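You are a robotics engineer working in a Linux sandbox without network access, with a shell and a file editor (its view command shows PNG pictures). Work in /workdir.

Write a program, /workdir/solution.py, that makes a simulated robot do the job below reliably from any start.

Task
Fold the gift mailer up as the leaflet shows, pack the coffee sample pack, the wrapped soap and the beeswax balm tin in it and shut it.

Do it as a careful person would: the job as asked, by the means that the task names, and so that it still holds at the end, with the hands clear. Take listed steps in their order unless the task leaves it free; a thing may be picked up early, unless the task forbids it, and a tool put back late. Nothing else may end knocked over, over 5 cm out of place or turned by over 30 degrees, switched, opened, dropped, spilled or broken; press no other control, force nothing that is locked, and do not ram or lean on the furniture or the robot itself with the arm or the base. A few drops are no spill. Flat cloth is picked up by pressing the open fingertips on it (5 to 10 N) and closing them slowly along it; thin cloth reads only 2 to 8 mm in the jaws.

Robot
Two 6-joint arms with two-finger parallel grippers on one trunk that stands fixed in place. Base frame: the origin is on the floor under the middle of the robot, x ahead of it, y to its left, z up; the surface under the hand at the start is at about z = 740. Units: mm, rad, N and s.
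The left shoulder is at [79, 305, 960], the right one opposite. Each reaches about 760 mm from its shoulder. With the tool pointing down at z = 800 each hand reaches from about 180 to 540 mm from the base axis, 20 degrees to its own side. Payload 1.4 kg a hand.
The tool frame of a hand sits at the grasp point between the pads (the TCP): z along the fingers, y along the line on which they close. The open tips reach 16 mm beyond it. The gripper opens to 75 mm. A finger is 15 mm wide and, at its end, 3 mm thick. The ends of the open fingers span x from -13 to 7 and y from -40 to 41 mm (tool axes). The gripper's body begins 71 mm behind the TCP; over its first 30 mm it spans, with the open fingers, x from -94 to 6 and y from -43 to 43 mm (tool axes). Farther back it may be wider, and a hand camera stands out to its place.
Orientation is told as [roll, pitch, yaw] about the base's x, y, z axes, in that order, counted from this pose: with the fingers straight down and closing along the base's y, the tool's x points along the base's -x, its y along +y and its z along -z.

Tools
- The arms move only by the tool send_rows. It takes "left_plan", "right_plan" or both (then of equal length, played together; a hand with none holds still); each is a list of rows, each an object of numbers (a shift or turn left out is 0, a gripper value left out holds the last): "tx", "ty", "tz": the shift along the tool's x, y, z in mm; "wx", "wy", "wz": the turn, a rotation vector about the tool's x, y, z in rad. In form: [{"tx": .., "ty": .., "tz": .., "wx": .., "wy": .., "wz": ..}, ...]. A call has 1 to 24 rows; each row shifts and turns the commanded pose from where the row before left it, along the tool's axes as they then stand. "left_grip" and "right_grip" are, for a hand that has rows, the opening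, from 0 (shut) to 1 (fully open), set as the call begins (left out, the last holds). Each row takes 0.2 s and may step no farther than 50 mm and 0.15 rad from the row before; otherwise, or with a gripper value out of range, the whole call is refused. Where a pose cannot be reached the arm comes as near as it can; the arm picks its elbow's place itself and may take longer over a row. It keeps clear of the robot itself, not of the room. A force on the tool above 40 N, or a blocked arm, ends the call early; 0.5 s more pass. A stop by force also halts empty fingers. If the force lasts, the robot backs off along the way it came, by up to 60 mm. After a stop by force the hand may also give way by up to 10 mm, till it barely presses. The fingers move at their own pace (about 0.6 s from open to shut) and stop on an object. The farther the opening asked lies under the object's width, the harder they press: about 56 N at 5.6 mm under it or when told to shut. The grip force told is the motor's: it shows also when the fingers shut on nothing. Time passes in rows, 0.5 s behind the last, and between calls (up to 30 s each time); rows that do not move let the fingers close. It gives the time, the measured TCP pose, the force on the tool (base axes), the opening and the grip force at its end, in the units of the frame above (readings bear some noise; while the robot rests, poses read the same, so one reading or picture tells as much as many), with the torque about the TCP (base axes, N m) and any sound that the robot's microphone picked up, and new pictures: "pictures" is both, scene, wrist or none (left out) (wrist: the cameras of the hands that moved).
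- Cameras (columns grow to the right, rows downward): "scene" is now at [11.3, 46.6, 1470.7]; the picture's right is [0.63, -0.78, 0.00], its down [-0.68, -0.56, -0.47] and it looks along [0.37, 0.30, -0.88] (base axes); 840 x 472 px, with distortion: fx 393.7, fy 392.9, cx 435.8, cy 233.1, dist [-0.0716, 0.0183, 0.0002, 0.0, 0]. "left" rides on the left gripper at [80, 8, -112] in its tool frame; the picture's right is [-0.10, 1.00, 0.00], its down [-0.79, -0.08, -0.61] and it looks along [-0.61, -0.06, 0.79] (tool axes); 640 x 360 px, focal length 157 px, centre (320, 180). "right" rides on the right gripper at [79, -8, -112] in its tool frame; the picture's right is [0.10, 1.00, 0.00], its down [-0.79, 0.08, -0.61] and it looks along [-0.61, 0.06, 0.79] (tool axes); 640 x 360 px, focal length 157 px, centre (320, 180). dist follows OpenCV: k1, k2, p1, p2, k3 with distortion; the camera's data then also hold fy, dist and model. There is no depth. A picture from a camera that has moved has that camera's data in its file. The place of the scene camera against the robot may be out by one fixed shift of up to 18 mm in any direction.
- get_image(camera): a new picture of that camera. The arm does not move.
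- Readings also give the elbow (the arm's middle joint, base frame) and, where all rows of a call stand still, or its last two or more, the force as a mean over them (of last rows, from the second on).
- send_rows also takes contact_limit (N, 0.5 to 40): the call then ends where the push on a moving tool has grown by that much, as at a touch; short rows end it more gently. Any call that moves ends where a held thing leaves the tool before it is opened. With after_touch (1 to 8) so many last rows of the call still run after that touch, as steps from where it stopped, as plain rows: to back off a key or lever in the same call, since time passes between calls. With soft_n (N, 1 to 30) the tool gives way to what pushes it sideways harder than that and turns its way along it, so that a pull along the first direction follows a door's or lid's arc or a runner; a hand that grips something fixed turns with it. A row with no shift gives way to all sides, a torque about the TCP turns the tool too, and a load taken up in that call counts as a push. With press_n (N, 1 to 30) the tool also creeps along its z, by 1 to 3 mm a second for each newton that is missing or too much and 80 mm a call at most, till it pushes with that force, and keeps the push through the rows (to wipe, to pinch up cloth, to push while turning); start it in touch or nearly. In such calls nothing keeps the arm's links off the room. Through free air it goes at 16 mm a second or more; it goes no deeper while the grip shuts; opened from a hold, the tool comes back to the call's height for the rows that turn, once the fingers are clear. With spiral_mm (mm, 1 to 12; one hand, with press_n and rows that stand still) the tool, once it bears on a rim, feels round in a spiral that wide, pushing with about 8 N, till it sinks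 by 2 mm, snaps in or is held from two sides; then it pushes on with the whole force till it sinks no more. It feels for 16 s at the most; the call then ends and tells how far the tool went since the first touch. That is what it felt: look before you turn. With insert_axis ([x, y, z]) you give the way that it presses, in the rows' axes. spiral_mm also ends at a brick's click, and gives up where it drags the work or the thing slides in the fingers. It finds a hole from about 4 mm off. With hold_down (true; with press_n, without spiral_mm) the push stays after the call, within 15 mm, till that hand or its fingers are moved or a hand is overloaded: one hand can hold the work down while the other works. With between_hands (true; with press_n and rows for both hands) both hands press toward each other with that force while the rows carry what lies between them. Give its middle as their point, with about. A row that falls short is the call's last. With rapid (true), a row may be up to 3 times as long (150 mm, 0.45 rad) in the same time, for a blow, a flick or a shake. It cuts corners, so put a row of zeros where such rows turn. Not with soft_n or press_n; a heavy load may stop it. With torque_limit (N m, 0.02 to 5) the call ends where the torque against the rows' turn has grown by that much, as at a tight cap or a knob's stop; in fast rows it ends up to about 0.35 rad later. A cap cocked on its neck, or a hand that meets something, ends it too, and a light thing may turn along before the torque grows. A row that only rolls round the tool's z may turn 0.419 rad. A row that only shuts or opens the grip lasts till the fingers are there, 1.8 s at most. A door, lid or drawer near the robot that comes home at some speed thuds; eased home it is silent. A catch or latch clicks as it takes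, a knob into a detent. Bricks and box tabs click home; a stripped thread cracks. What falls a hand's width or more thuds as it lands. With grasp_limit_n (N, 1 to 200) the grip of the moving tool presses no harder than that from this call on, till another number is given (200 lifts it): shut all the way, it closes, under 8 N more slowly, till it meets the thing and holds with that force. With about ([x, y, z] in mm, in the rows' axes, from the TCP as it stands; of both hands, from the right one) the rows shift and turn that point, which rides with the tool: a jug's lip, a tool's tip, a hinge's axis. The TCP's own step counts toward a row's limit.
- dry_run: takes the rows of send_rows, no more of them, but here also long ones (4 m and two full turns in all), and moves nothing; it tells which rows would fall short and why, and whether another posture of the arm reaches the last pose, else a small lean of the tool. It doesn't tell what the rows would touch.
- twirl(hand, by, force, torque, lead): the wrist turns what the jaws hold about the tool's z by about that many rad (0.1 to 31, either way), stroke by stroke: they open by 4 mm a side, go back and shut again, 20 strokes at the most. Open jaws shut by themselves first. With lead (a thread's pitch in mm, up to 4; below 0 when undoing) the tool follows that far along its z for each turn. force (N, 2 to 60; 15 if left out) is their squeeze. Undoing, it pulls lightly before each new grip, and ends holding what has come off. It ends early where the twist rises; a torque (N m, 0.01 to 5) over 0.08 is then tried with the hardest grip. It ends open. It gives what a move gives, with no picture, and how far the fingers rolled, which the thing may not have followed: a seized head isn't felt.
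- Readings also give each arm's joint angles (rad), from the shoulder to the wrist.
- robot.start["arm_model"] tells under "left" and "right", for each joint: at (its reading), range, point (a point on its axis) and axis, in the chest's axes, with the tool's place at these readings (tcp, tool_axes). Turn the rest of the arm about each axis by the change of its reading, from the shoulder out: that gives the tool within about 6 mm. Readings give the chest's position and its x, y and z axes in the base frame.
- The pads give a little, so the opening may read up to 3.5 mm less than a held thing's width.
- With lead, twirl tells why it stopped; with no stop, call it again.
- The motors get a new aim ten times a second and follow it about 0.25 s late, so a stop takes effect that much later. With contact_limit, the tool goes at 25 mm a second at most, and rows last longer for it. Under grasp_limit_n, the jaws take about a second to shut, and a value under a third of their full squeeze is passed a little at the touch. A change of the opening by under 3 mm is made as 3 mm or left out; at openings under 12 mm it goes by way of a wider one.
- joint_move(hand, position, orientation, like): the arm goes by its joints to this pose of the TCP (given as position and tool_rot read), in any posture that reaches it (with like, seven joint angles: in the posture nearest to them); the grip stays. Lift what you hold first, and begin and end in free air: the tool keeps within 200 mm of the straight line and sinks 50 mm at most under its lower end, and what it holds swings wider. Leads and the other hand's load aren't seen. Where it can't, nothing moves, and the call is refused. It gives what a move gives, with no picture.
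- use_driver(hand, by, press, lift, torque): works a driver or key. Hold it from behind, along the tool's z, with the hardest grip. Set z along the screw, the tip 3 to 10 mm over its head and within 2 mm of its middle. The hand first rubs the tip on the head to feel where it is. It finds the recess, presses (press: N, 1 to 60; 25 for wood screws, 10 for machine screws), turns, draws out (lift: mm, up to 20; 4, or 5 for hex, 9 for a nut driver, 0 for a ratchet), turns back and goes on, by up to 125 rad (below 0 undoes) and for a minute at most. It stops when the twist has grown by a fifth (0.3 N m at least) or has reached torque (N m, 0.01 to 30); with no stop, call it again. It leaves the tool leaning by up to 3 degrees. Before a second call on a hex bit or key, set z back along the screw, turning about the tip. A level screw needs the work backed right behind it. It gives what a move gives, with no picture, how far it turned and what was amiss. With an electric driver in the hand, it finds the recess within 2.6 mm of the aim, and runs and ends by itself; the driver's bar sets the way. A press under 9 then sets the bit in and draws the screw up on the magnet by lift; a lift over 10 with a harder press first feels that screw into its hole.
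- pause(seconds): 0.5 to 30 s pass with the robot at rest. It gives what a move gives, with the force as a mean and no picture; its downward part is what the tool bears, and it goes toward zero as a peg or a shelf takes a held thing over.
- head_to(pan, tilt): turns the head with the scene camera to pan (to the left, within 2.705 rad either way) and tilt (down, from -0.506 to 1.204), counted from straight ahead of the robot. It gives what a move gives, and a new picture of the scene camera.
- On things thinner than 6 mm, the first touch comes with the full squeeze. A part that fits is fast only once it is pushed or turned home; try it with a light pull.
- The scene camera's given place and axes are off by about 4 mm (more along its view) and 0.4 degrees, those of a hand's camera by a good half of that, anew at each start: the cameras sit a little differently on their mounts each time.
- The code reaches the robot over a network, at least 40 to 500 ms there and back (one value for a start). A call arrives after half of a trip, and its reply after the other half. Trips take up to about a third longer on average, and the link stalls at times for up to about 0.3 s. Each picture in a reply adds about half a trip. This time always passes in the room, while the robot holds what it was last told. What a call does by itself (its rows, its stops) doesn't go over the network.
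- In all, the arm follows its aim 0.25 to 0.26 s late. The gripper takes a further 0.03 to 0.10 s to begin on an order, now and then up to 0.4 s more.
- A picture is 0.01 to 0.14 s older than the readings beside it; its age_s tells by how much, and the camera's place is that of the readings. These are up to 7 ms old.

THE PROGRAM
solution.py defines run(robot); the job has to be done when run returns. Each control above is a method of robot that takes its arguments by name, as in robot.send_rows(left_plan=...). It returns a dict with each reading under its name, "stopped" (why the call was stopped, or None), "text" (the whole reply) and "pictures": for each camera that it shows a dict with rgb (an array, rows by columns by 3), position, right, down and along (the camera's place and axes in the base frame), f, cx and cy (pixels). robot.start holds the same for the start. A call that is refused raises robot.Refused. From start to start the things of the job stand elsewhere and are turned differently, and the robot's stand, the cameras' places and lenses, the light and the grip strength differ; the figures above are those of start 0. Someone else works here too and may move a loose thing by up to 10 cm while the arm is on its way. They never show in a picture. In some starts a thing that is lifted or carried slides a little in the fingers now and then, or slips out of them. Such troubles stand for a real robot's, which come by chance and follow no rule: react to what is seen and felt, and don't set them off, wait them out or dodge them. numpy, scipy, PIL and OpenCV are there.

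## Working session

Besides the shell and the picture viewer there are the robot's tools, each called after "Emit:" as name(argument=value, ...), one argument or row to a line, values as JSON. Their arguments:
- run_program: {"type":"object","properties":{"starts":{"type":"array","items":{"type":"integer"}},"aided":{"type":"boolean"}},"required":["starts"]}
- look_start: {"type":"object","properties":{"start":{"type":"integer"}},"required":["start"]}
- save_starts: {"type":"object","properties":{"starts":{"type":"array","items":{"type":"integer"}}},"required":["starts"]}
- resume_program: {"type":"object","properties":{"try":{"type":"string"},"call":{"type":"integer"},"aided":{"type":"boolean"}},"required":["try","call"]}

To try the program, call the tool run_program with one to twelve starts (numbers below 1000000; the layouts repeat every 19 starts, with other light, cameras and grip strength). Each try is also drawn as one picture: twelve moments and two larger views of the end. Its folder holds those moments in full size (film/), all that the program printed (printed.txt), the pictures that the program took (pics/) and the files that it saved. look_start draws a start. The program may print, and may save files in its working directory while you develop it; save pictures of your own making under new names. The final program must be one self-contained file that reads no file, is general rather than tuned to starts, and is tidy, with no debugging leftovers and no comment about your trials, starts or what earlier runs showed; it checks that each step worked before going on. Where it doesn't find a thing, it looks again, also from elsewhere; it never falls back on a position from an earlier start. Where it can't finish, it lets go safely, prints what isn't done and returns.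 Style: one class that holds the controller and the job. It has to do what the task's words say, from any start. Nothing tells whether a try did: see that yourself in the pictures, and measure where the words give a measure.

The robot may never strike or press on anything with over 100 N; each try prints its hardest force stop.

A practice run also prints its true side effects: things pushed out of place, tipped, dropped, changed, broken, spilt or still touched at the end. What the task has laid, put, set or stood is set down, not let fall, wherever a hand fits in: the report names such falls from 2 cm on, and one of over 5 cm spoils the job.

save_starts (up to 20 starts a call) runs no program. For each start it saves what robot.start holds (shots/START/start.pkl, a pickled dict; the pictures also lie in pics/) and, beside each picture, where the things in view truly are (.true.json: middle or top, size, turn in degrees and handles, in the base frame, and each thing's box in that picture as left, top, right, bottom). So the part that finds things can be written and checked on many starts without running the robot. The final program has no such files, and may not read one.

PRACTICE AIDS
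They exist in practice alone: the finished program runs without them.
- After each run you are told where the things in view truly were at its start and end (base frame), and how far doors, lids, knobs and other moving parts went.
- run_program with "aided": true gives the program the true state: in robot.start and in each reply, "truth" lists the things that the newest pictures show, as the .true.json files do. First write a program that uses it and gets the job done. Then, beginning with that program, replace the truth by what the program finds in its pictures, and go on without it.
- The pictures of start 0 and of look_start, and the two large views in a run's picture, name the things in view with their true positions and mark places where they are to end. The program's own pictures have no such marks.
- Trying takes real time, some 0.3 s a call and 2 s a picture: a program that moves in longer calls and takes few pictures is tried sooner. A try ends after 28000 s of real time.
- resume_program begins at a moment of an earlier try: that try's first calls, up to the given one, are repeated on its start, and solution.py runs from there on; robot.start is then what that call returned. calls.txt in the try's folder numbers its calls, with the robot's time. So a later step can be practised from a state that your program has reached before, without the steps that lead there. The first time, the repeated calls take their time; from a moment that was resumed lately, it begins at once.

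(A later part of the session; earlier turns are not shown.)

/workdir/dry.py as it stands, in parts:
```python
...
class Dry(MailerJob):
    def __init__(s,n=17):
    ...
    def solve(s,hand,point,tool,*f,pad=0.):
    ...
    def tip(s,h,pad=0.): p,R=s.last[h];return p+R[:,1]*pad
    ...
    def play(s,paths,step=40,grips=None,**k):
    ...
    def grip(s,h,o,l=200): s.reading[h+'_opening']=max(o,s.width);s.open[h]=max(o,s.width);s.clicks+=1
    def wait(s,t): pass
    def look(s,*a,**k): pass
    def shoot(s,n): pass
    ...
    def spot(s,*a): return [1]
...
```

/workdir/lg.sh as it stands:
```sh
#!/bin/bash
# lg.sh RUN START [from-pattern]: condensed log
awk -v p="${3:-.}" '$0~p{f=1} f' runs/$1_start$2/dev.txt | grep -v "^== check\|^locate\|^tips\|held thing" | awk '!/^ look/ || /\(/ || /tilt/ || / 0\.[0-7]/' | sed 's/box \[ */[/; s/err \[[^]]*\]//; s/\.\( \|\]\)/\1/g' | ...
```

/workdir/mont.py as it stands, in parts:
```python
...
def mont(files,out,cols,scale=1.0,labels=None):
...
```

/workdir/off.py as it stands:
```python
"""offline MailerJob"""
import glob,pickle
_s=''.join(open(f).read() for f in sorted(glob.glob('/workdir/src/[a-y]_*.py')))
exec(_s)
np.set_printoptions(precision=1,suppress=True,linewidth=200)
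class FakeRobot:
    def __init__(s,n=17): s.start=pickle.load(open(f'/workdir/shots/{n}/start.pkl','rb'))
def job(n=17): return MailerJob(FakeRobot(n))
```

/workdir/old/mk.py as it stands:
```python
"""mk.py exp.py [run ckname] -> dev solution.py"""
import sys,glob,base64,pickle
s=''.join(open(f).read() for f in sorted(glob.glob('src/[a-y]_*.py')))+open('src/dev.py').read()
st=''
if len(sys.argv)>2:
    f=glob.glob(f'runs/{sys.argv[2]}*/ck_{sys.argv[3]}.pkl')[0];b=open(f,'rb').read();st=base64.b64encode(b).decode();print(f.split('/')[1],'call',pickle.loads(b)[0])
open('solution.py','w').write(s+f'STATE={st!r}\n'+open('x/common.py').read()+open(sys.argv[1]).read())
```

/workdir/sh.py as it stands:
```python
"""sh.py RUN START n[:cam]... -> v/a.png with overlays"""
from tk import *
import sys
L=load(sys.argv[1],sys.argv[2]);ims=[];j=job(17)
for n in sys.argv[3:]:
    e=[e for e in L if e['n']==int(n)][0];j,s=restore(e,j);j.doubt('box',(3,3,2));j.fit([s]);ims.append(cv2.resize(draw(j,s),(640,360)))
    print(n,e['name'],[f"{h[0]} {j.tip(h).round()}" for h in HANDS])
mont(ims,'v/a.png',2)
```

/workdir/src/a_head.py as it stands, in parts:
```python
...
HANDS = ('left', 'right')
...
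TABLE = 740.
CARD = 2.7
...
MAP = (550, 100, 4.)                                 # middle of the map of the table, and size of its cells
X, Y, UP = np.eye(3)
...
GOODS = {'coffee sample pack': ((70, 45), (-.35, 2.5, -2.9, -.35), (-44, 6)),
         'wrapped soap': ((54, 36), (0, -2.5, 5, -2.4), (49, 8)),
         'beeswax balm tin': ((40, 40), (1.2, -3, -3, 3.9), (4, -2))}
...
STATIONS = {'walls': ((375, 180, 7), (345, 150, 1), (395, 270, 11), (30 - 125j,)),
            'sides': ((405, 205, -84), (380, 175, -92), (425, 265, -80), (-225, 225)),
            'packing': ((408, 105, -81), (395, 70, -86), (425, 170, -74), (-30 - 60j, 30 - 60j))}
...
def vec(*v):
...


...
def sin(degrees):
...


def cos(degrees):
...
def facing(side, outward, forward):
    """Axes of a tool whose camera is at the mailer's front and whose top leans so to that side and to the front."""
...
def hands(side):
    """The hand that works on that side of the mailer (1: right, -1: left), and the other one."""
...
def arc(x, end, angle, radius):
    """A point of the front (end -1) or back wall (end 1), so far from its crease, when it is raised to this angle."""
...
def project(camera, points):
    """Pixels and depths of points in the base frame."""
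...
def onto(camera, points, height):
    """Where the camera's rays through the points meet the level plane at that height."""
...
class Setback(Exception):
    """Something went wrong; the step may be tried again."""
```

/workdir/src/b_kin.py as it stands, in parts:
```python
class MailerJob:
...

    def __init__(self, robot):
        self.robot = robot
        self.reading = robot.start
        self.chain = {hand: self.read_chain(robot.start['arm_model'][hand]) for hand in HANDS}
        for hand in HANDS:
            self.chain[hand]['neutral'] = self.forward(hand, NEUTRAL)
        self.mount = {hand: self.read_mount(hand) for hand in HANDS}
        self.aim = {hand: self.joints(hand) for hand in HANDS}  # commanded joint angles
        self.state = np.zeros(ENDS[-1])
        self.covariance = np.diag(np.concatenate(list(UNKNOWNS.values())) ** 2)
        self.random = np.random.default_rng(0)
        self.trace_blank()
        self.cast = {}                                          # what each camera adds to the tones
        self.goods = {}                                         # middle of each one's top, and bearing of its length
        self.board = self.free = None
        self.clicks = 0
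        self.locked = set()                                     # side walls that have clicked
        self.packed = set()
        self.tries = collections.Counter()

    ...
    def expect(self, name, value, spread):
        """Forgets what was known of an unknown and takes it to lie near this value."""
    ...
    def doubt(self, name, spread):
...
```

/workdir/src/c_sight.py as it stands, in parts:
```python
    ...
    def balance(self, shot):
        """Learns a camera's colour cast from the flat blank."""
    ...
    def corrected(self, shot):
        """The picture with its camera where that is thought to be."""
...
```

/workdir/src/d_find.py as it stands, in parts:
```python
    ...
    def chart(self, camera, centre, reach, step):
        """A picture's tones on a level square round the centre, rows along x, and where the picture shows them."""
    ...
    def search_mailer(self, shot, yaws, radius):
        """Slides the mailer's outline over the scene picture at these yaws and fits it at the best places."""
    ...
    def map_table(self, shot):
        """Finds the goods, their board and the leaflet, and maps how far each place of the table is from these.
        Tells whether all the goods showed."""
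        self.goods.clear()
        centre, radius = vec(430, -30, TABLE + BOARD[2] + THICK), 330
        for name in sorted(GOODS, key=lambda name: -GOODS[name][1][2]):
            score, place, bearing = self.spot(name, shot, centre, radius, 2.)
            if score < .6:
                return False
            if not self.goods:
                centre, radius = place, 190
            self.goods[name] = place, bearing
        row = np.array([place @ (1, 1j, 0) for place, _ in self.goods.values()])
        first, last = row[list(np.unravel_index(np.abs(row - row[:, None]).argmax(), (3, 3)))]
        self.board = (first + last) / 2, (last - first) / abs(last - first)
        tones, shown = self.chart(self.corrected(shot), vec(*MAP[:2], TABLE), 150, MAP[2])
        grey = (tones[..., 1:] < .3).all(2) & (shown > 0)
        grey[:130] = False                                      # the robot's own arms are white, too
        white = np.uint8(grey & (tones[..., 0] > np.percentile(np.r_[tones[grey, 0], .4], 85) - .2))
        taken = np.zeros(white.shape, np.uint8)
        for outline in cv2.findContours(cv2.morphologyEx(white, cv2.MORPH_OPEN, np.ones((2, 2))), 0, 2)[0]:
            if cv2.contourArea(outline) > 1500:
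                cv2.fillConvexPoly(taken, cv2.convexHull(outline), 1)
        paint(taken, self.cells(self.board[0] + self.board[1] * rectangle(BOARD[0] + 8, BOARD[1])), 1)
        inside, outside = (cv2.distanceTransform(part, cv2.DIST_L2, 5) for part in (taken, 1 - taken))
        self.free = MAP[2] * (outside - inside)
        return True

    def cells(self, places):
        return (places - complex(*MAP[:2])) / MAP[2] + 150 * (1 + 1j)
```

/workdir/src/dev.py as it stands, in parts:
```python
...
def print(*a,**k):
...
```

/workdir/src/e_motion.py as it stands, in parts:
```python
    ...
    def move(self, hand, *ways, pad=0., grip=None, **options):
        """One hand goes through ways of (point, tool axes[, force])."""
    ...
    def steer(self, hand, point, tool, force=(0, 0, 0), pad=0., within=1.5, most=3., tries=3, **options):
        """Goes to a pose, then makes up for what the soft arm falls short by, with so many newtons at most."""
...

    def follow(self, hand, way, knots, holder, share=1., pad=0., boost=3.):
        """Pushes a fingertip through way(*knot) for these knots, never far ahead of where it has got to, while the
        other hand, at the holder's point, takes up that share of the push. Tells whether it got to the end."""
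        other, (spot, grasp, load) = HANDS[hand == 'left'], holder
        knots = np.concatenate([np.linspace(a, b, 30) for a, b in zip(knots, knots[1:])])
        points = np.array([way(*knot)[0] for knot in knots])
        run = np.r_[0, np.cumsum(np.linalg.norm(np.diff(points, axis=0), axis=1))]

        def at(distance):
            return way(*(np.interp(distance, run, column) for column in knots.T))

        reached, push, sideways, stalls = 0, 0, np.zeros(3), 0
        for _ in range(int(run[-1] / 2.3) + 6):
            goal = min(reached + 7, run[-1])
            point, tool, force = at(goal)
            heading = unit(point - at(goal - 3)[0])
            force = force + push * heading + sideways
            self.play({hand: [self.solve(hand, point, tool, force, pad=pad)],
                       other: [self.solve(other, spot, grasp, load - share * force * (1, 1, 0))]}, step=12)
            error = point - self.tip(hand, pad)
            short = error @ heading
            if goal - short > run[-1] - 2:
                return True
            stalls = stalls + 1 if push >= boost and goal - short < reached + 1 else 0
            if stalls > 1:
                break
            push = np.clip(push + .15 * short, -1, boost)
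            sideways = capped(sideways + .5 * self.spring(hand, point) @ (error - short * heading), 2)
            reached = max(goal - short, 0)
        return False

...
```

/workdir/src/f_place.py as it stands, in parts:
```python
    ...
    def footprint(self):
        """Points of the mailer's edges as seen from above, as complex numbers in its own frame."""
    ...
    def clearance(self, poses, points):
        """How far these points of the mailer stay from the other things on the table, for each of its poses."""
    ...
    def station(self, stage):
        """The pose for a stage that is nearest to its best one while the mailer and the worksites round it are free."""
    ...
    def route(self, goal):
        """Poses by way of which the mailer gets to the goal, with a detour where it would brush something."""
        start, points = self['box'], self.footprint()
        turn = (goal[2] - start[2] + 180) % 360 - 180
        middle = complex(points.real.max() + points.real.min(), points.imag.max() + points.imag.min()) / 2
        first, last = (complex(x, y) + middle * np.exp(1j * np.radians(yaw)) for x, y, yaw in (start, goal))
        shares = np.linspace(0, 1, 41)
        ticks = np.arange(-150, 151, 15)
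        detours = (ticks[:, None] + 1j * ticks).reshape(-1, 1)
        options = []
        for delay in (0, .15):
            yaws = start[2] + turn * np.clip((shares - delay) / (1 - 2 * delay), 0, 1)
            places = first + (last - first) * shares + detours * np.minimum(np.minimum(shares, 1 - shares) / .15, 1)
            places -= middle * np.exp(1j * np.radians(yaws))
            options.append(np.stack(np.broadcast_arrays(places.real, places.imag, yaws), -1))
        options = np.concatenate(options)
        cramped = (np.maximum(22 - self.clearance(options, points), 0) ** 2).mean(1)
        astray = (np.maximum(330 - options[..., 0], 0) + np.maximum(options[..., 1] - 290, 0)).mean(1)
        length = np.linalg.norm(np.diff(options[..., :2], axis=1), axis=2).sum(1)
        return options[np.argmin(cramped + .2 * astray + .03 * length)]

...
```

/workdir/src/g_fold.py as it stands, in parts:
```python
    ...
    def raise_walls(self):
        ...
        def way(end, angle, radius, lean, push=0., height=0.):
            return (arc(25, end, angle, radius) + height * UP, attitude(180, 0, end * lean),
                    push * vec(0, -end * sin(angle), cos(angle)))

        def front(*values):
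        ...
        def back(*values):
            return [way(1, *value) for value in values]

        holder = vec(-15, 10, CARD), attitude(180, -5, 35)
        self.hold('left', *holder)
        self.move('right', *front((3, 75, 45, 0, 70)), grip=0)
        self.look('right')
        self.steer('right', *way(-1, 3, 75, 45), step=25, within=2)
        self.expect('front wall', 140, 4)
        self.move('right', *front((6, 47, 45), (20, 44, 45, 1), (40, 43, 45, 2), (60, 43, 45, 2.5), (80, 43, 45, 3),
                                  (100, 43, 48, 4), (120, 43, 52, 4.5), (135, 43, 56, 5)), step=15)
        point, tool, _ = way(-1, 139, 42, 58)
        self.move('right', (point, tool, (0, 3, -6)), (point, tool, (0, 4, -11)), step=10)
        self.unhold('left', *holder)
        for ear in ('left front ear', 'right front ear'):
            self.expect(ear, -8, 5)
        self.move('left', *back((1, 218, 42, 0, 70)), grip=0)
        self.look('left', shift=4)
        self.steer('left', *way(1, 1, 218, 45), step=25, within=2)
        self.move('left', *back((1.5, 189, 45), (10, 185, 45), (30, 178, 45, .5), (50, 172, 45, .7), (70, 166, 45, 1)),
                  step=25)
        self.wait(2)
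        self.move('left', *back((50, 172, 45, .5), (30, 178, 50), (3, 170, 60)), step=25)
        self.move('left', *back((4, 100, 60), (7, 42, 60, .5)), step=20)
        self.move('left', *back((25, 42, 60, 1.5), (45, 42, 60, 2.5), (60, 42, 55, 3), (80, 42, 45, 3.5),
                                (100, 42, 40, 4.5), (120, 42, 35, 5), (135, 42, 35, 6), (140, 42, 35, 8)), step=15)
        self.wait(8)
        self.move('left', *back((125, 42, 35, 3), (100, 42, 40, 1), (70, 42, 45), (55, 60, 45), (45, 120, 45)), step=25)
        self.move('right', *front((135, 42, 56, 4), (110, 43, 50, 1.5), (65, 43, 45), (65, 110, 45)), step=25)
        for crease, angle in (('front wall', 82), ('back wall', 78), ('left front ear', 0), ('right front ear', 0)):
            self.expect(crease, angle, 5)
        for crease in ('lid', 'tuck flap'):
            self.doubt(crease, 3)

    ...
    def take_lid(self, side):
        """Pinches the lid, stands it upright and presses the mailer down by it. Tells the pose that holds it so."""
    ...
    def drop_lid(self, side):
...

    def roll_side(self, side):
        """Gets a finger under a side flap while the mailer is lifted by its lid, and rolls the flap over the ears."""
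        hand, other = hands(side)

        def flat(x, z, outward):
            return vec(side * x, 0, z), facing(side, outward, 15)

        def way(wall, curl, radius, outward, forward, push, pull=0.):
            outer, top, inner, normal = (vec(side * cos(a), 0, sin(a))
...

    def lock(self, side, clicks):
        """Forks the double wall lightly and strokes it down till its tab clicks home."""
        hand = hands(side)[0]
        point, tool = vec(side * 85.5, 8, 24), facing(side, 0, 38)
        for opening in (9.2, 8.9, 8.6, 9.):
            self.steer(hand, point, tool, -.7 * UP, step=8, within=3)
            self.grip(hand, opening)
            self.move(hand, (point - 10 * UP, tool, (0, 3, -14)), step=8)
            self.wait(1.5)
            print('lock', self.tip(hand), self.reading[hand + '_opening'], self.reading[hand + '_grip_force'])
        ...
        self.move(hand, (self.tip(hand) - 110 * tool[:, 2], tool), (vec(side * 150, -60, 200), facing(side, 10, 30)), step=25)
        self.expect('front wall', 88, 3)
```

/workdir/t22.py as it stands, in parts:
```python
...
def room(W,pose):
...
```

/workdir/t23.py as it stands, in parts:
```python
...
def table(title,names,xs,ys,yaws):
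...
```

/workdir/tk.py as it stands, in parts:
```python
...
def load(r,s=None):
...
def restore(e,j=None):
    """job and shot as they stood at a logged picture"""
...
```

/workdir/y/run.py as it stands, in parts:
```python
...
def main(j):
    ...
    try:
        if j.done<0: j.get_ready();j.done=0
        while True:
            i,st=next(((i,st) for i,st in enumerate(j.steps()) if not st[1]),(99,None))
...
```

```bash
cd /workdir && python - <<'E'
from tk import *
L=load('089',4);print([(e['n'],e['name']) for e in L[:5]]);ims=[]
for e in L[:2]:
    j,sh=restore(e);j.expect('box',(380,180,0),1);print(j.search_mailer(sh,np.arange(-180,180,4),300));j.balance(sh);ok=j.map_table(sh);print(ok,j.goods)
    im=sh['rgb'][...,::-1].copy();cam=j.corrected(sh)
    if ok:
        for c in cv2.findContours(np.uint8(j.free<0),0,2)[0]:
            P=np.c_[(c[:,0,::-1]-150)*4+MAP[:2],np.full(len(c),740)];cv2.polylines(im,[np.int32(project(cam,P)[0])],True,(0,0,255),1)
        g=j.station('walls');print(g,j.clearance(np.array([g,STATIONS['walls'][0]]),j.footprint()))
        p=g[0]+1j*g[1]+j.footprint()*np.exp(1j*np.radians(g[2]))
        for q in project(cam,np.c_[p.real,p.imag,np.full(len(p),740)])[0]: cv2.circle(im,np.int32(q),1,(0,255,0),-1)
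    else: print([ (n,j.spot(n,sh,vec(320,-150,765),150,2.)) for n in GOODS])
    ims.append(im)
mont(ims,'v/a.png',2)
E
```

```text
[(3, 'scene'), (6, 'left'), (7, 'right'), (14, 'scene'), (16, 'left')]
0.9813312123996841
True {'wrapped soap': (array([ 320., -134.,  765.]), 3), 'coffee sample pack': (array([ 320., -222.,  765.]), 90), 'beeswax balm tin': (array([316., -60., 765.]), 0)}
[345. 258.   5.] [ 16.  -37.6]
0.9929666479844959
False {}
[('coffee sample pack', (np.float32(0.0012919514), array([470.,   0., 765.]), 54)), ('wrapped soap', (np.float32(0.0), array([ 170., -300.,  765.]), 177)), ('beeswax balm tin', (np.float32(2.2351742e-08), array([ 462., -230.,  765.]), 0))]
```

View /workdir/v/a.png

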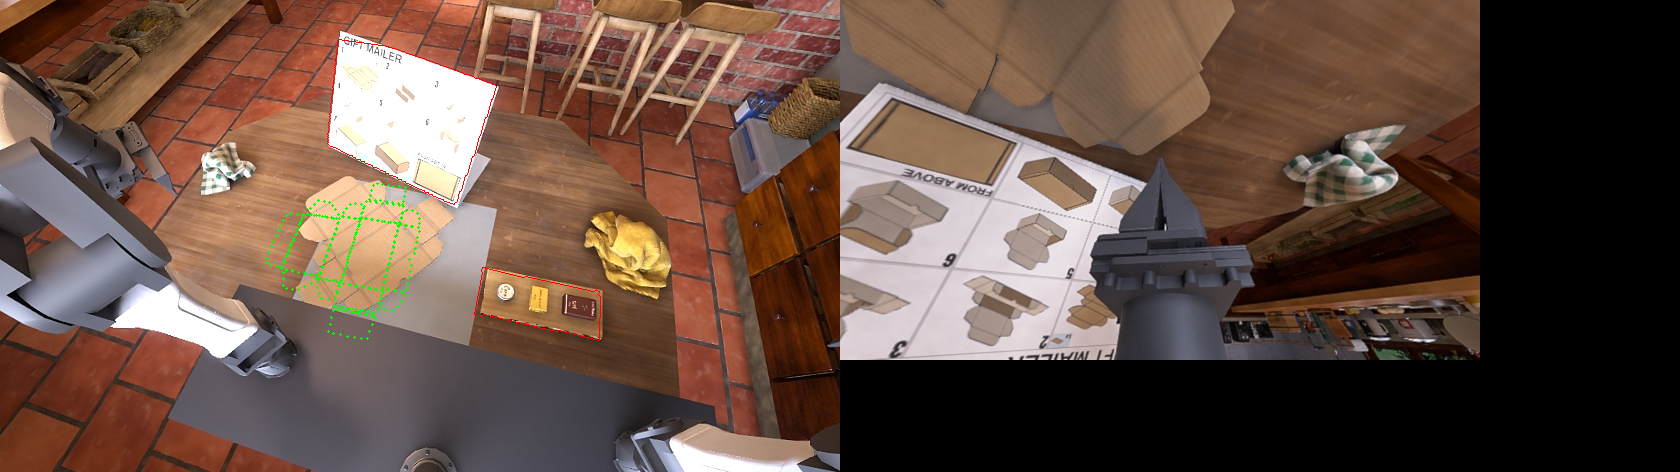

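```bash
cd /workdir
python - <<'E'
s=open('src/e_motion.py').read()
s=s.replace('''    def follow(self, hand, way, knots, holder, share=1., pad=0., boost=3.):''','''    def follow(self, hand, way, knots, holder=None, share=1., pad=0., boost=3.):''')
s=s.replace('''        other, (spot, grasp, load) = HANDS[hand == 'left'], holder
''','''        other = HANDS[hand == 'left']
''')
s=s.replace('''            self.play({hand: [self.solve(hand, point, tool, force, pad=pad)],
                       other: [self.solve(other, spot, grasp, load - share * force * (1, 1, 0))]}, step=12)
''','''            paths = {hand: [self.solve(hand, point, tool, force, pad=pad)]}
            if holder:
                paths[other] = [self.solve(other, *holder[:2], holder[2] - share * force * (1, 1, 0))]
            self.play(paths, step=12)
''')
s=s.replace('''            short = error @ heading
''','''            short = error @ heading
            if self.verbose: print('   f', round(goal), np.round(point), np.round(error), force)
''')
open('src/e_motion.py','w').write(s)

s=open('src/g_fold.py').read()
a=s.index("        self.expect('front wall', 140, 4)");b=s.index("        point, tool, _ = way(-1, 139, 42, 58)")
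s=s[:a]+'''        self.move('right', *front((8, 52, 45), (22, 45, 45, 1.5)), step=15)
        self.expect('front wall', 140, 4)
        if not self.follow('right', functools.partial(way, -1),
                           [(22, 45, 45, 2), (40, 44, 45, 3), (100, 43, 48, 3.7), (132, 43, 56, 4.3)]):
            raise Setback('the front wall does not fold over')
'''+s[b:]
a=s.index("        self.move('left', *back((25, 42, 60, 1.5)");b=s.index("        self.wait(8)\n        self.move('left', *back((125")
s=s[:a]+'''        self.move('left', *back((25, 42, 60, 1.5), (40, 42, 60, 2.5)), step=15)
        if not self.follow('left', functools.partial(way, 1),
                           [(40, 42, 60, 2.5), (60, 42, 55, 3), (80, 42, 45, 3.5), (120, 42, 35, 4.5), (132, 42, 35, 5)]):
            raise Setback('the back wall does not fold over')
        self.move('left', *back((140, 42, 35, 8)), step=15)
'''+s[b:]
s=s.replace("return (arc(25, end, angle, radius)","return (arc(28, end, angle, radius)")
a=s.index("    def roll_side(");b=s.index("    def lock(")
s=s[:a]+'''    def square_front_wall(self, side):
        """Pushes the front wall upright, or its ears would stand too high for a side wall to close over them."""
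        hand, tool = hands(side)[0], facing(side, 20, 30)

        def way(angle, gap, push=0., height=0.):
            return arc(30 * side, -1, angle, 38) + (0, -gap, height), tool, push * Y

        start = self['front wall']
        self.move(hand, way(start, 50, 0, 140), way(start, 24, 0, 45), grip=0)
        self.look(hand, shift=5)
        self.steer(hand, *way(start, 16), step=20, within=3)
        self.steer(hand, *way(95, 7, 1.8), step=8, most=1, tries=2)
        print('square', self.tip(hand))
        self.wait(5)
        self.move(hand, way(start, 16), way(start, 40, 0, 70), step=20)
        self.expect('front wall', 85, 4)

    def roll_side(self, side):
        """Rolls a side flap over the ears and locks it, going on from how it stands, while the other hand holds the lid."""
        hand, clicks = hands(side)[0], self.clicks
        wall, curl = self[f'{hand} outer wall'], self[f'{hand} wall top'] + self[f'{hand} inner wall']

        def way(wall, curl, radius, outward, forward, push, pull=0.):
            outer, top, inner, normal = (vec(side * cos(a), 0, sin(a))
                                         for a in (wall, wall + .7 * curl, wall + curl, wall + curl + 90))
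            return (vec(side * 88.2, -16, CARD / 2) + 53.2 * outer + 6.7 * top + radius * inner - 2 * normal,
                    facing(side, outward, forward), push * normal + pull * inner)

        holder = self.take_lid(side)
        if self['front wall'] < 84:
            self.square_front_wall(side)
        if curl < 70:
            self.get_under(side, holder)
            self.move(hand, way(20, 10, 36, 45, 15, .7), way(50, 16, 38, 42, 18, 1), way(75, 20, 38, 35, 28, 1.2),
                      way(90, 30, 36, 32, 34, 1.8), pad=3 * side, step=15)
            self.move(hand, way(90, 55, 35, 28, 38, 2.5), pad=28 * side, grip=50, step=10)
            self.move(hand, way(90, 75, 35, 26, 40, 2.8), way(90, 92, 35, 22, 40, 2.8, .5), pad=28 * side, step=10)
        elif wall < 82 or curl < 160:
            point, tool, _ = way(wall - 6, 80, 30, 22 + .7 * (90 - wall), 30, 0)
            self.move(hand, (point + (side * 50, -40, 100), tool), (point + (side * 20, -10, 40), tool), pad=28 * side, grip=50)
            self.look(hand, shift=5)
            self.steer(hand, point, tool, pad=28 * side, step=15, within=3)
            self.move(hand, way((wall + 90) / 2, 85, 33, 22 + .35 * (90 - wall), 36, .3, 1), way(90, 92, 35, 22, 40, 1.5, 1.5),
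                      pad=28 * side, step=10)
        else:
            self.move(hand, (vec(side * 130, -80, 180), facing(side, 10, 30)), (vec(side * 90, -35, 85), facing(side, 0, 38)),
                      grip=26)
            self.look(hand, shift=5)
            self.steer(hand, vec(side * 85.5, -16, 62), facing(side, 0, 38), step=15)
        if wall < 82 or curl < 160:
            for opening, x, y, z, outward, push in ((46, 94, -4, 38, 10, 2.5), (39, 92, 2, 28, 3, 2), (28, 91, 6, 22, 0, 1.2)):
                self.steer(hand, vec(side * x, y, z), facing(side, outward, 38), vec(-side, 0, -push),
                           pad=-side * opening / 2, grip=opening, step=8, within=4, most=2, tries=2)
        self.lock(side, clicks)
        self.drop_lid(side)

    def get_under(self, side, holder):
        """Lifts the mailer by its lid, slips a finger under a side flap and sets the mailer down again."""
        (hand, other), (spot, grasp, load) = hands(side), holder

        def way(x, z, outward):
            return vec(side * x, 0, z), facing(side, outward, 15)

        self.move(hand, way(235, 170, 30), way(232, 70, 40), pad=3 * side, grip=0, grasp_limit_n=200)
        self.look(hand, shift=5)
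        self.steer(hand, *way(222, 8, 50), pad=3 * side, step=25)
        self.steer(other, spot + 32 * UP, grasp, step=10, within=3)
        self.move(hand, way(186, 8, 50), way(186, 25, 48), pad=3 * side, step=15)
        self.move(other, (spot, grasp), (spot, grasp, load / 2), holder, step=10)
        self.expect(f'{hand} outer wall', 11, 6)
        self.look(hand, shift=4)

'''+s[b:]
s=s.replace("        self.expect('front wall', 88, 3)\n","        self.doubt('front wall', 4)\n")
open('src/g_fold.py','w').write(s)

s=open('src/d_find.py').read()
s=s.replace('''        tones, shown = self.chart(self.corrected(shot), vec(*MAP[:2], TABLE), 150, MAP[2])''','''        self.overview = shot, self.gaze(shot)
        tones, shown = self.chart(self.corrected(shot), vec(*MAP[:2], TABLE), 150, MAP[2])''')
s=s.replace('''    def cells(self, places):
        return (places - complex(*MAP[:2])) / MAP[2] + 150 * (1 + 1j)''','''    def gaze(self, shot):
        """Where a picture's middle is thought to lie on the table."""
        camera = self.corrected(shot)
        return onto(camera, camera['place'] + 100 * camera['axes'][2], TABLE) @ (1, 1j, 0)

    def cells(self, places):
        """Cells of the map, which shifts with what has been learnt about the scene camera since it was made."""
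        shot, gaze = self.overview
        return (places + gaze - self.gaze(shot) - complex(*MAP[:2])) / MAP[2] + 150 * (1 + 1j)''')
s=s.replace("self.overview = shot, self.gaze(shot)","self.overview = {key: shot[key] for key in ('name', 'place', 'axes')}, self.gaze(shot)")
open('src/d_find.py','w').write(s)
s=open('src/b_kin.py').read()
s=s.replace("self.board = self.free = None","self.board = self.free = self.overview = None")
s=s.replace("    def __init__(self, robot):","    verbose = False\n\n    def __init__(self, robot):")
open('src/b_kin.py','w').write(s)
s=open('src/f_place.py').read()
s=s.replace('''        cramped = (np.maximum(22 - self.clearance(options, points), 0) ** 2).mean(1)
''','''        room = self.clearance(options, points)
        cramped = (np.maximum(np.minimum(np.linspace(room[0, 0], room[0, -1], 41) - 3, 22) - room, 0) ** 2).mean(1)
''')
open('src/f_place.py','w').write(s)
s=open('y/main.py').read()
s=s.replace("    try:\n        if j.done<0","""    if j.done>=0 and not j.__dict__.get('overview'): sh=j.robot.start;c=dict(name='scene',place=vec(0,0,1400),axes=np.diag([1.,-1,-1]));j.overview=c,j.gaze(c)
    try:\n        if j.done<0""")
open('y/main.py','w').write(s)
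E
cat y/base.py y/main.py > y/run.py; python - <<'E'
s=open('/workdir/dry.py').read()
s=s.replace("    def wait(s,t): pass","    def wait(s,t): pass\n    def cells(s,p): return p")
open('/workdir/dry.py','w').write(s)
E
python dry.py | cut -c1-150 | sed -n '3p;7,8p;19,23p'; (cat y/run.py; echo "Dev.verbose=True") > y/e.py; python mk.py y/e.py 7 089_start8 5
```

```text
raise the walls 8 85 0 left [ 29. 137.   7.] 0.2
roll the left side wall 80 11 0 right [60. 48. 93.] 0.2
roll the right side wall 83 37 5 right [85.  8. 18.] 0.6000000000000001
raise the walls (5, 'left', array([ 28., 219.,  10.])) (9, 'left', array([ 28., 267.,  75.]))
fold in the right ears
fold in the left ears
roll the left side wall (2, 'left', array([-30., -78.,  84.])) (4, 'left', array([-30., -70.,  39.])) (4, 'left', array([-30., -70.,  39.]))
roll the right side wall (2, 'left', array([-150.,   60.,  172.])) (5, 'left', array([-142.,   43.,  168.])) (6, 'left', array([-142.,   49.,  168.]))
089_start8 call 175
```

Emit:
resume_program(
  try="089_start8",
  call=175,
  aided=true,
)

```text
start 8: the program ran to its end; ended at 528 s after 93 calls; force stops 0; side effects: none; picture: runs/090_start8/film.png
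truly, at the start (base frame, mm): gift mailer middle [394.0, 220.0, 741.0], turned -130.0 degrees; coffee sample pack middle [405.0, -133.0, 756.0], turned 83.0 degrees; gift mailer inside top [397.0, 217.0, 743.0], turned -130.0 degrees; wrapped soap middle [491.0, -144.0, 756.0], turned 83.0 degrees; beeswax balm tin middle [563.0, -153.0, 756.0], turned 83.0 degrees; gift mailer right front ear middle [269.0, 186.0, 741.0], turned to -0.0 degrees (shut 90.0, open 0.0); gift mailer right outer wall middle [320.0, 132.0, 741.0], turned to -0.0 degrees (shut 90.0, open 0.0); gift mailer right wall top middle [301.0, 109.0, 741.0], turned to -0.0 degrees (shut 90.0, open 0.0); gift mailer right inner wall middle [282.0, 87.0, 741.0], turned to 0.0 degrees (shut 90.0, open 0.0); gift mailer front wall middle [337.0, 268.0, 741.0], turned to 0.0 degrees (shut 90.0, open 0.0); gift mailer right back ear middle [383.0, 91.0, 741.0], turned to 0.0 degrees (shut 90.0, open 0.0); gift mailer back wall middle [452.0, 171.0, 741.0], turned to -0.0 degrees (shut 90.0, open 0.0); gift mailer right lid wing middle [447.0, 50.0, 741.0], turned to 0.0 degrees (shut 90.0, open 0.0); gift mailer left front ear middle [406.0, 349.0, 741.0], turned to -0.0 degrees (shut 90.0, open 0.0); gift mailer left outer wall middle [468.0, 308.0, 741.0], turned to -0.0 degrees (shut 90.0, open 0.0); gift mailer lid middle [509.0, 124.0, 741.0], turned to -0.0 degrees (shut 90.0, open 0.0)
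truly, at the end (base frame, mm): gift mailer middle [407.0, 204.0, 741.0], turned -83.0 degrees; coffee sample pack middle [405.0, -133.0, 756.0], turned 83.0 degrees; gift mailer inside top [411.0, 205.0, 743.0], turned -83.0 degrees; wrapped soap middle [491.0, -144.0, 756.0], turned 83.0 degrees; beeswax balm tin middle [563.0, -153.0, 756.0], turned 83.0 degrees; gift mailer left lid wing middle [443.0, 305.0, 842.0], turned to -0.3 degrees (shut 90.0, open 0.0); gift mailer left wall top middle [397.0, 289.0, 795.0], turned to 81.8 degrees (shut 90.0, open 0.0); gift mailer tuck flap middle [443.0, 209.0, 910.0], turned to 24.2 degrees (shut 90.0, open 0.0); gift mailer right lid wing middle [466.0, 115.0, 842.0], turned to -0.5 degrees (shut 90.0, open 0.0); gift mailer left outer wall middle [397.0, 292.0, 768.0], turned to 89.5 degrees (shut 90.0, open 0.0); gift mailer left inner wall middle [398.0, 285.0, 770.0], turned to 97.4 degrees (shut 90.0, open 0.0); goods board middle [479.0, -143.0, 744.0], turned 83.0 degrees; gift mailer right wall top middle [417.0, 120.0, 795.0], turned to 82.5 degrees (shut 90.0, open 0.0); gift mailer lid middle [454.0, 210.0, 842.0], turned to 1.4 degrees (shut 90.0, open 0.0); gift mailer right outer wall middle [418.0, 117.0, 768.0], turned to 89.5 degrees (shut 90.0, open 0.0); gift mailer right inner wall middle [417.0, 124.0, 770.0], turned to 96.7 degrees (shut 90.0, open 0.0)
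truly, parts that move: gift mailer right front ear turns from 90 (shut) to 0 (open) degrees: -0 at the start, -14.1 to 150.7 on the way, 89.4 at the end; gift mailer right outer wall turns from 90 (shut) to 0 (open) degrees: -0 at the start, -0 to 90.5 on the way, 89.5 at the end; gift mailer right wall top turns from 90 (shut) to 0 (open) degrees: -0 at the start, -0.1 to 98.6 on the way, 82.5 at the end; gift mailer right inner wall turns from 90 (shut) to 0 (open) degrees: 0 at the start, 0 to 108.3 on the way, 96.7 at the end; gift mailer front wall turns from 90 (shut) to 0 (open) degrees: 0 at the start, 0 to 143.2 on the way, 89.3 at the end; gift mailer right back ear turns from 90 (shut) to 0 (open) degrees: 0 at the start, -3.9 to 142.7 on the way, 89.4 at the end; gift mailer back wall turns from 90 (shut) to 0 (open) degrees: -0 at the start, -0 to 137.3 on the way, 90.3 at the end; gift mailer right lid wing turns from 90 (shut) to 0 (open) degrees: 0 at the start, -1 to 0.9 on the way, -0.5 at the end
DONE 268 527.2 {}
```

```bash
cd /workdir; ls; wc -l src/*.py; cat y/base.py y/main.py; cat lg.sh; cat mk.py
```

```text
L.py
cam.py
dry.py
dv.py
e1.py
e10.py
e2.py
e3.py
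e4.py
e5.py
e6.py
e7.py
e8.py
e9.py
err.py
err2.py
fit0.py
fitguard.py
fr.py
fr2.py
fs.py
g.sh
geo.py
guard.npy
guard_data.pkl
kin.py
kin17.pkl
lay.py
lg.sh
lib0.py
lib1.py
mk.py
mont.py
off.py
old
pics
plot.py
runs
sh.py
shots
show.py
solution.py
src
start0
t1.py
t10.py
t11.py
t12.py
t13.py
t14.py
t15.py
t16.py
t17.py
t18.py
t19.py
t2.py
t20.py
t21.py
t22.py
t23.py
t24.py
t25.py
t26.py
t27.py
t28.py
t29.py
t3.py
t30.py
t31.py
t32.py
t4.py
t5.py
t6.py
t7.py
t8.py
t9.py
tk.py
v
x
y
  199 src/a_head.py
  133 src/b_kin.py
  247 src/c_sight.py
  169 src/d_find.py
   52 src/dev.py
  153 src/e_motion.py
  159 src/f_place.py
  253 src/g_fold.py
   97 src/h_pack.py
  125 src/i_shut.py
   77 src/y_job.py
 1664 total
def _look(s,*c,**k):
    try: return MailerJob.look(s,*c,**k)
    finally: print(' look',s.robot.n,*[x[0] for x in c],f'{s.share:.2f}',s.tstr())
def _survey(s,*a):
    try: return MailerJob.survey(s,*a)
    finally:
        d=max(np.linalg.norm(s.forward(h,s.joints(h))[0]-s.forward(h,s.aim[h])[0]) for h in HANDS)
        print(' survey',s.robot.n,f'{s.share:.2f}',s.tstr(True),f'DRIFT {d:.0f}' if d>12 else '')
def _explain(s,*a): s.share=MailerJob.explain(s,*a);return s.share
def _recon(s,*a): s.share=MailerJob.reconsider(s,*a);return s.share
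Dev.reconsider=_recon
def _solve(s,hand,*way,pad=0.):
    s.robot.ways.append((s.stage,s.robot.n,hand,way,pad));return MailerJob.solve(s,hand,*way,pad=pad)
Dev.look=_look;Dev.survey=_survey;Dev.explain=_explain;Dev.solve=_solve;Dev.share=0;Dev.done=-1
def _play(s,paths,*a,**k):
    MailerJob.play(s,paths,*a,**k)
    if s.peek:
        d=s.robot.get_image(camera='scene');T=s.robot.fresh;b=s.true_box()
        print('  peek',s.robot.n,*[f'{h[0]} {s.tip(h).round()}' for h in paths],b.round() if b is not None else '',f"tilt {T['gift mailer']['tilt']}" if 'gift mailer' in T and T['gift mailer']['tilt'] else '',*[f"{short(n)}={T[n]['now']:.0f}" for n in CREASES if n in T and abs(T[n]['now'])>1.5])
Dev.play=_play;Dev.peek=False
def main(j):
    j.__dict__.setdefault('packed',set());j.__dict__.setdefault('tries',collections.Counter());j.__dict__.setdefault('count',0)
    if j.done>=0 and not j.__dict__.get('overview'): sh=j.robot.start;c=dict(name='scene',place=vec(0,0,1400),axes=np.diag([1.,-1,-1]));j.overview=c,j.gaze(c)
    try:
        if j.done<0: j.get_ready();j.done=0
        while True:
            i,st=next(((i,st) for i,st in enumerate(j.steps()) if not st[1]),(99,None))
            if i>=STOP: break
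            j.stage=st[0];j.peek=i+1 in PEEK;print('--',st[0]);j.advance()
            j.done=next((i for i,st in enumerate(j.steps()) if not st[1]),14)
            j.check(str(j.done) if j.done>i else f'{j.done}r{j.tries[st[0]]}')
        print('DONE',j.robot.n,j.reading['t'],{k:v for k,v in j.tries.items() if v>1})
    except Setback as e: print('NOT DONE',e)
PEEK=()
#!/bin/bash
# lg.sh RUN START [from-pattern]: condensed log
awk -v p="${3:-.}" '$0~p{f=1} f' runs/$1_start$2/dev.txt | grep -v "^== check\|^locate\|^tips\|held thing" | awk '!/^ look/ || /\(/ || /tilt/ || / 0\.[0-7]/' | sed 's/box \[ */[/; s/err \[[^]]*\]//; s/\.\( \|\]\)/\1/g' | tr -s ' ' | cut -c1-${4:-150}
"""mk.py exp.py STOP [run ckname] -> dev solution.py"""
import sys,glob,base64,pickle
s=''.join(open(f).read() for f in sorted(glob.glob('src/[a-y]_*.py')))
st=''
if len(sys.argv)>3:
    f=glob.glob(f'runs/{sys.argv[3]}*/ck_{sys.argv[4]}.pkl')[0];b=open(f,'rb').read();st=base64.b64encode(b).decode();print(f.split('/')[1],'call',pickle.loads(b)[0])
open('solution.py','w').write(s+f'\nSTOP={sys.argv[2]}\nSTATE={st!r}\n'+open('src/dev.py').read().replace('exec(DEVX)',open(sys.argv[1]).read()))
compile(open('solution.py').read(),'solution.py','exec')
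```

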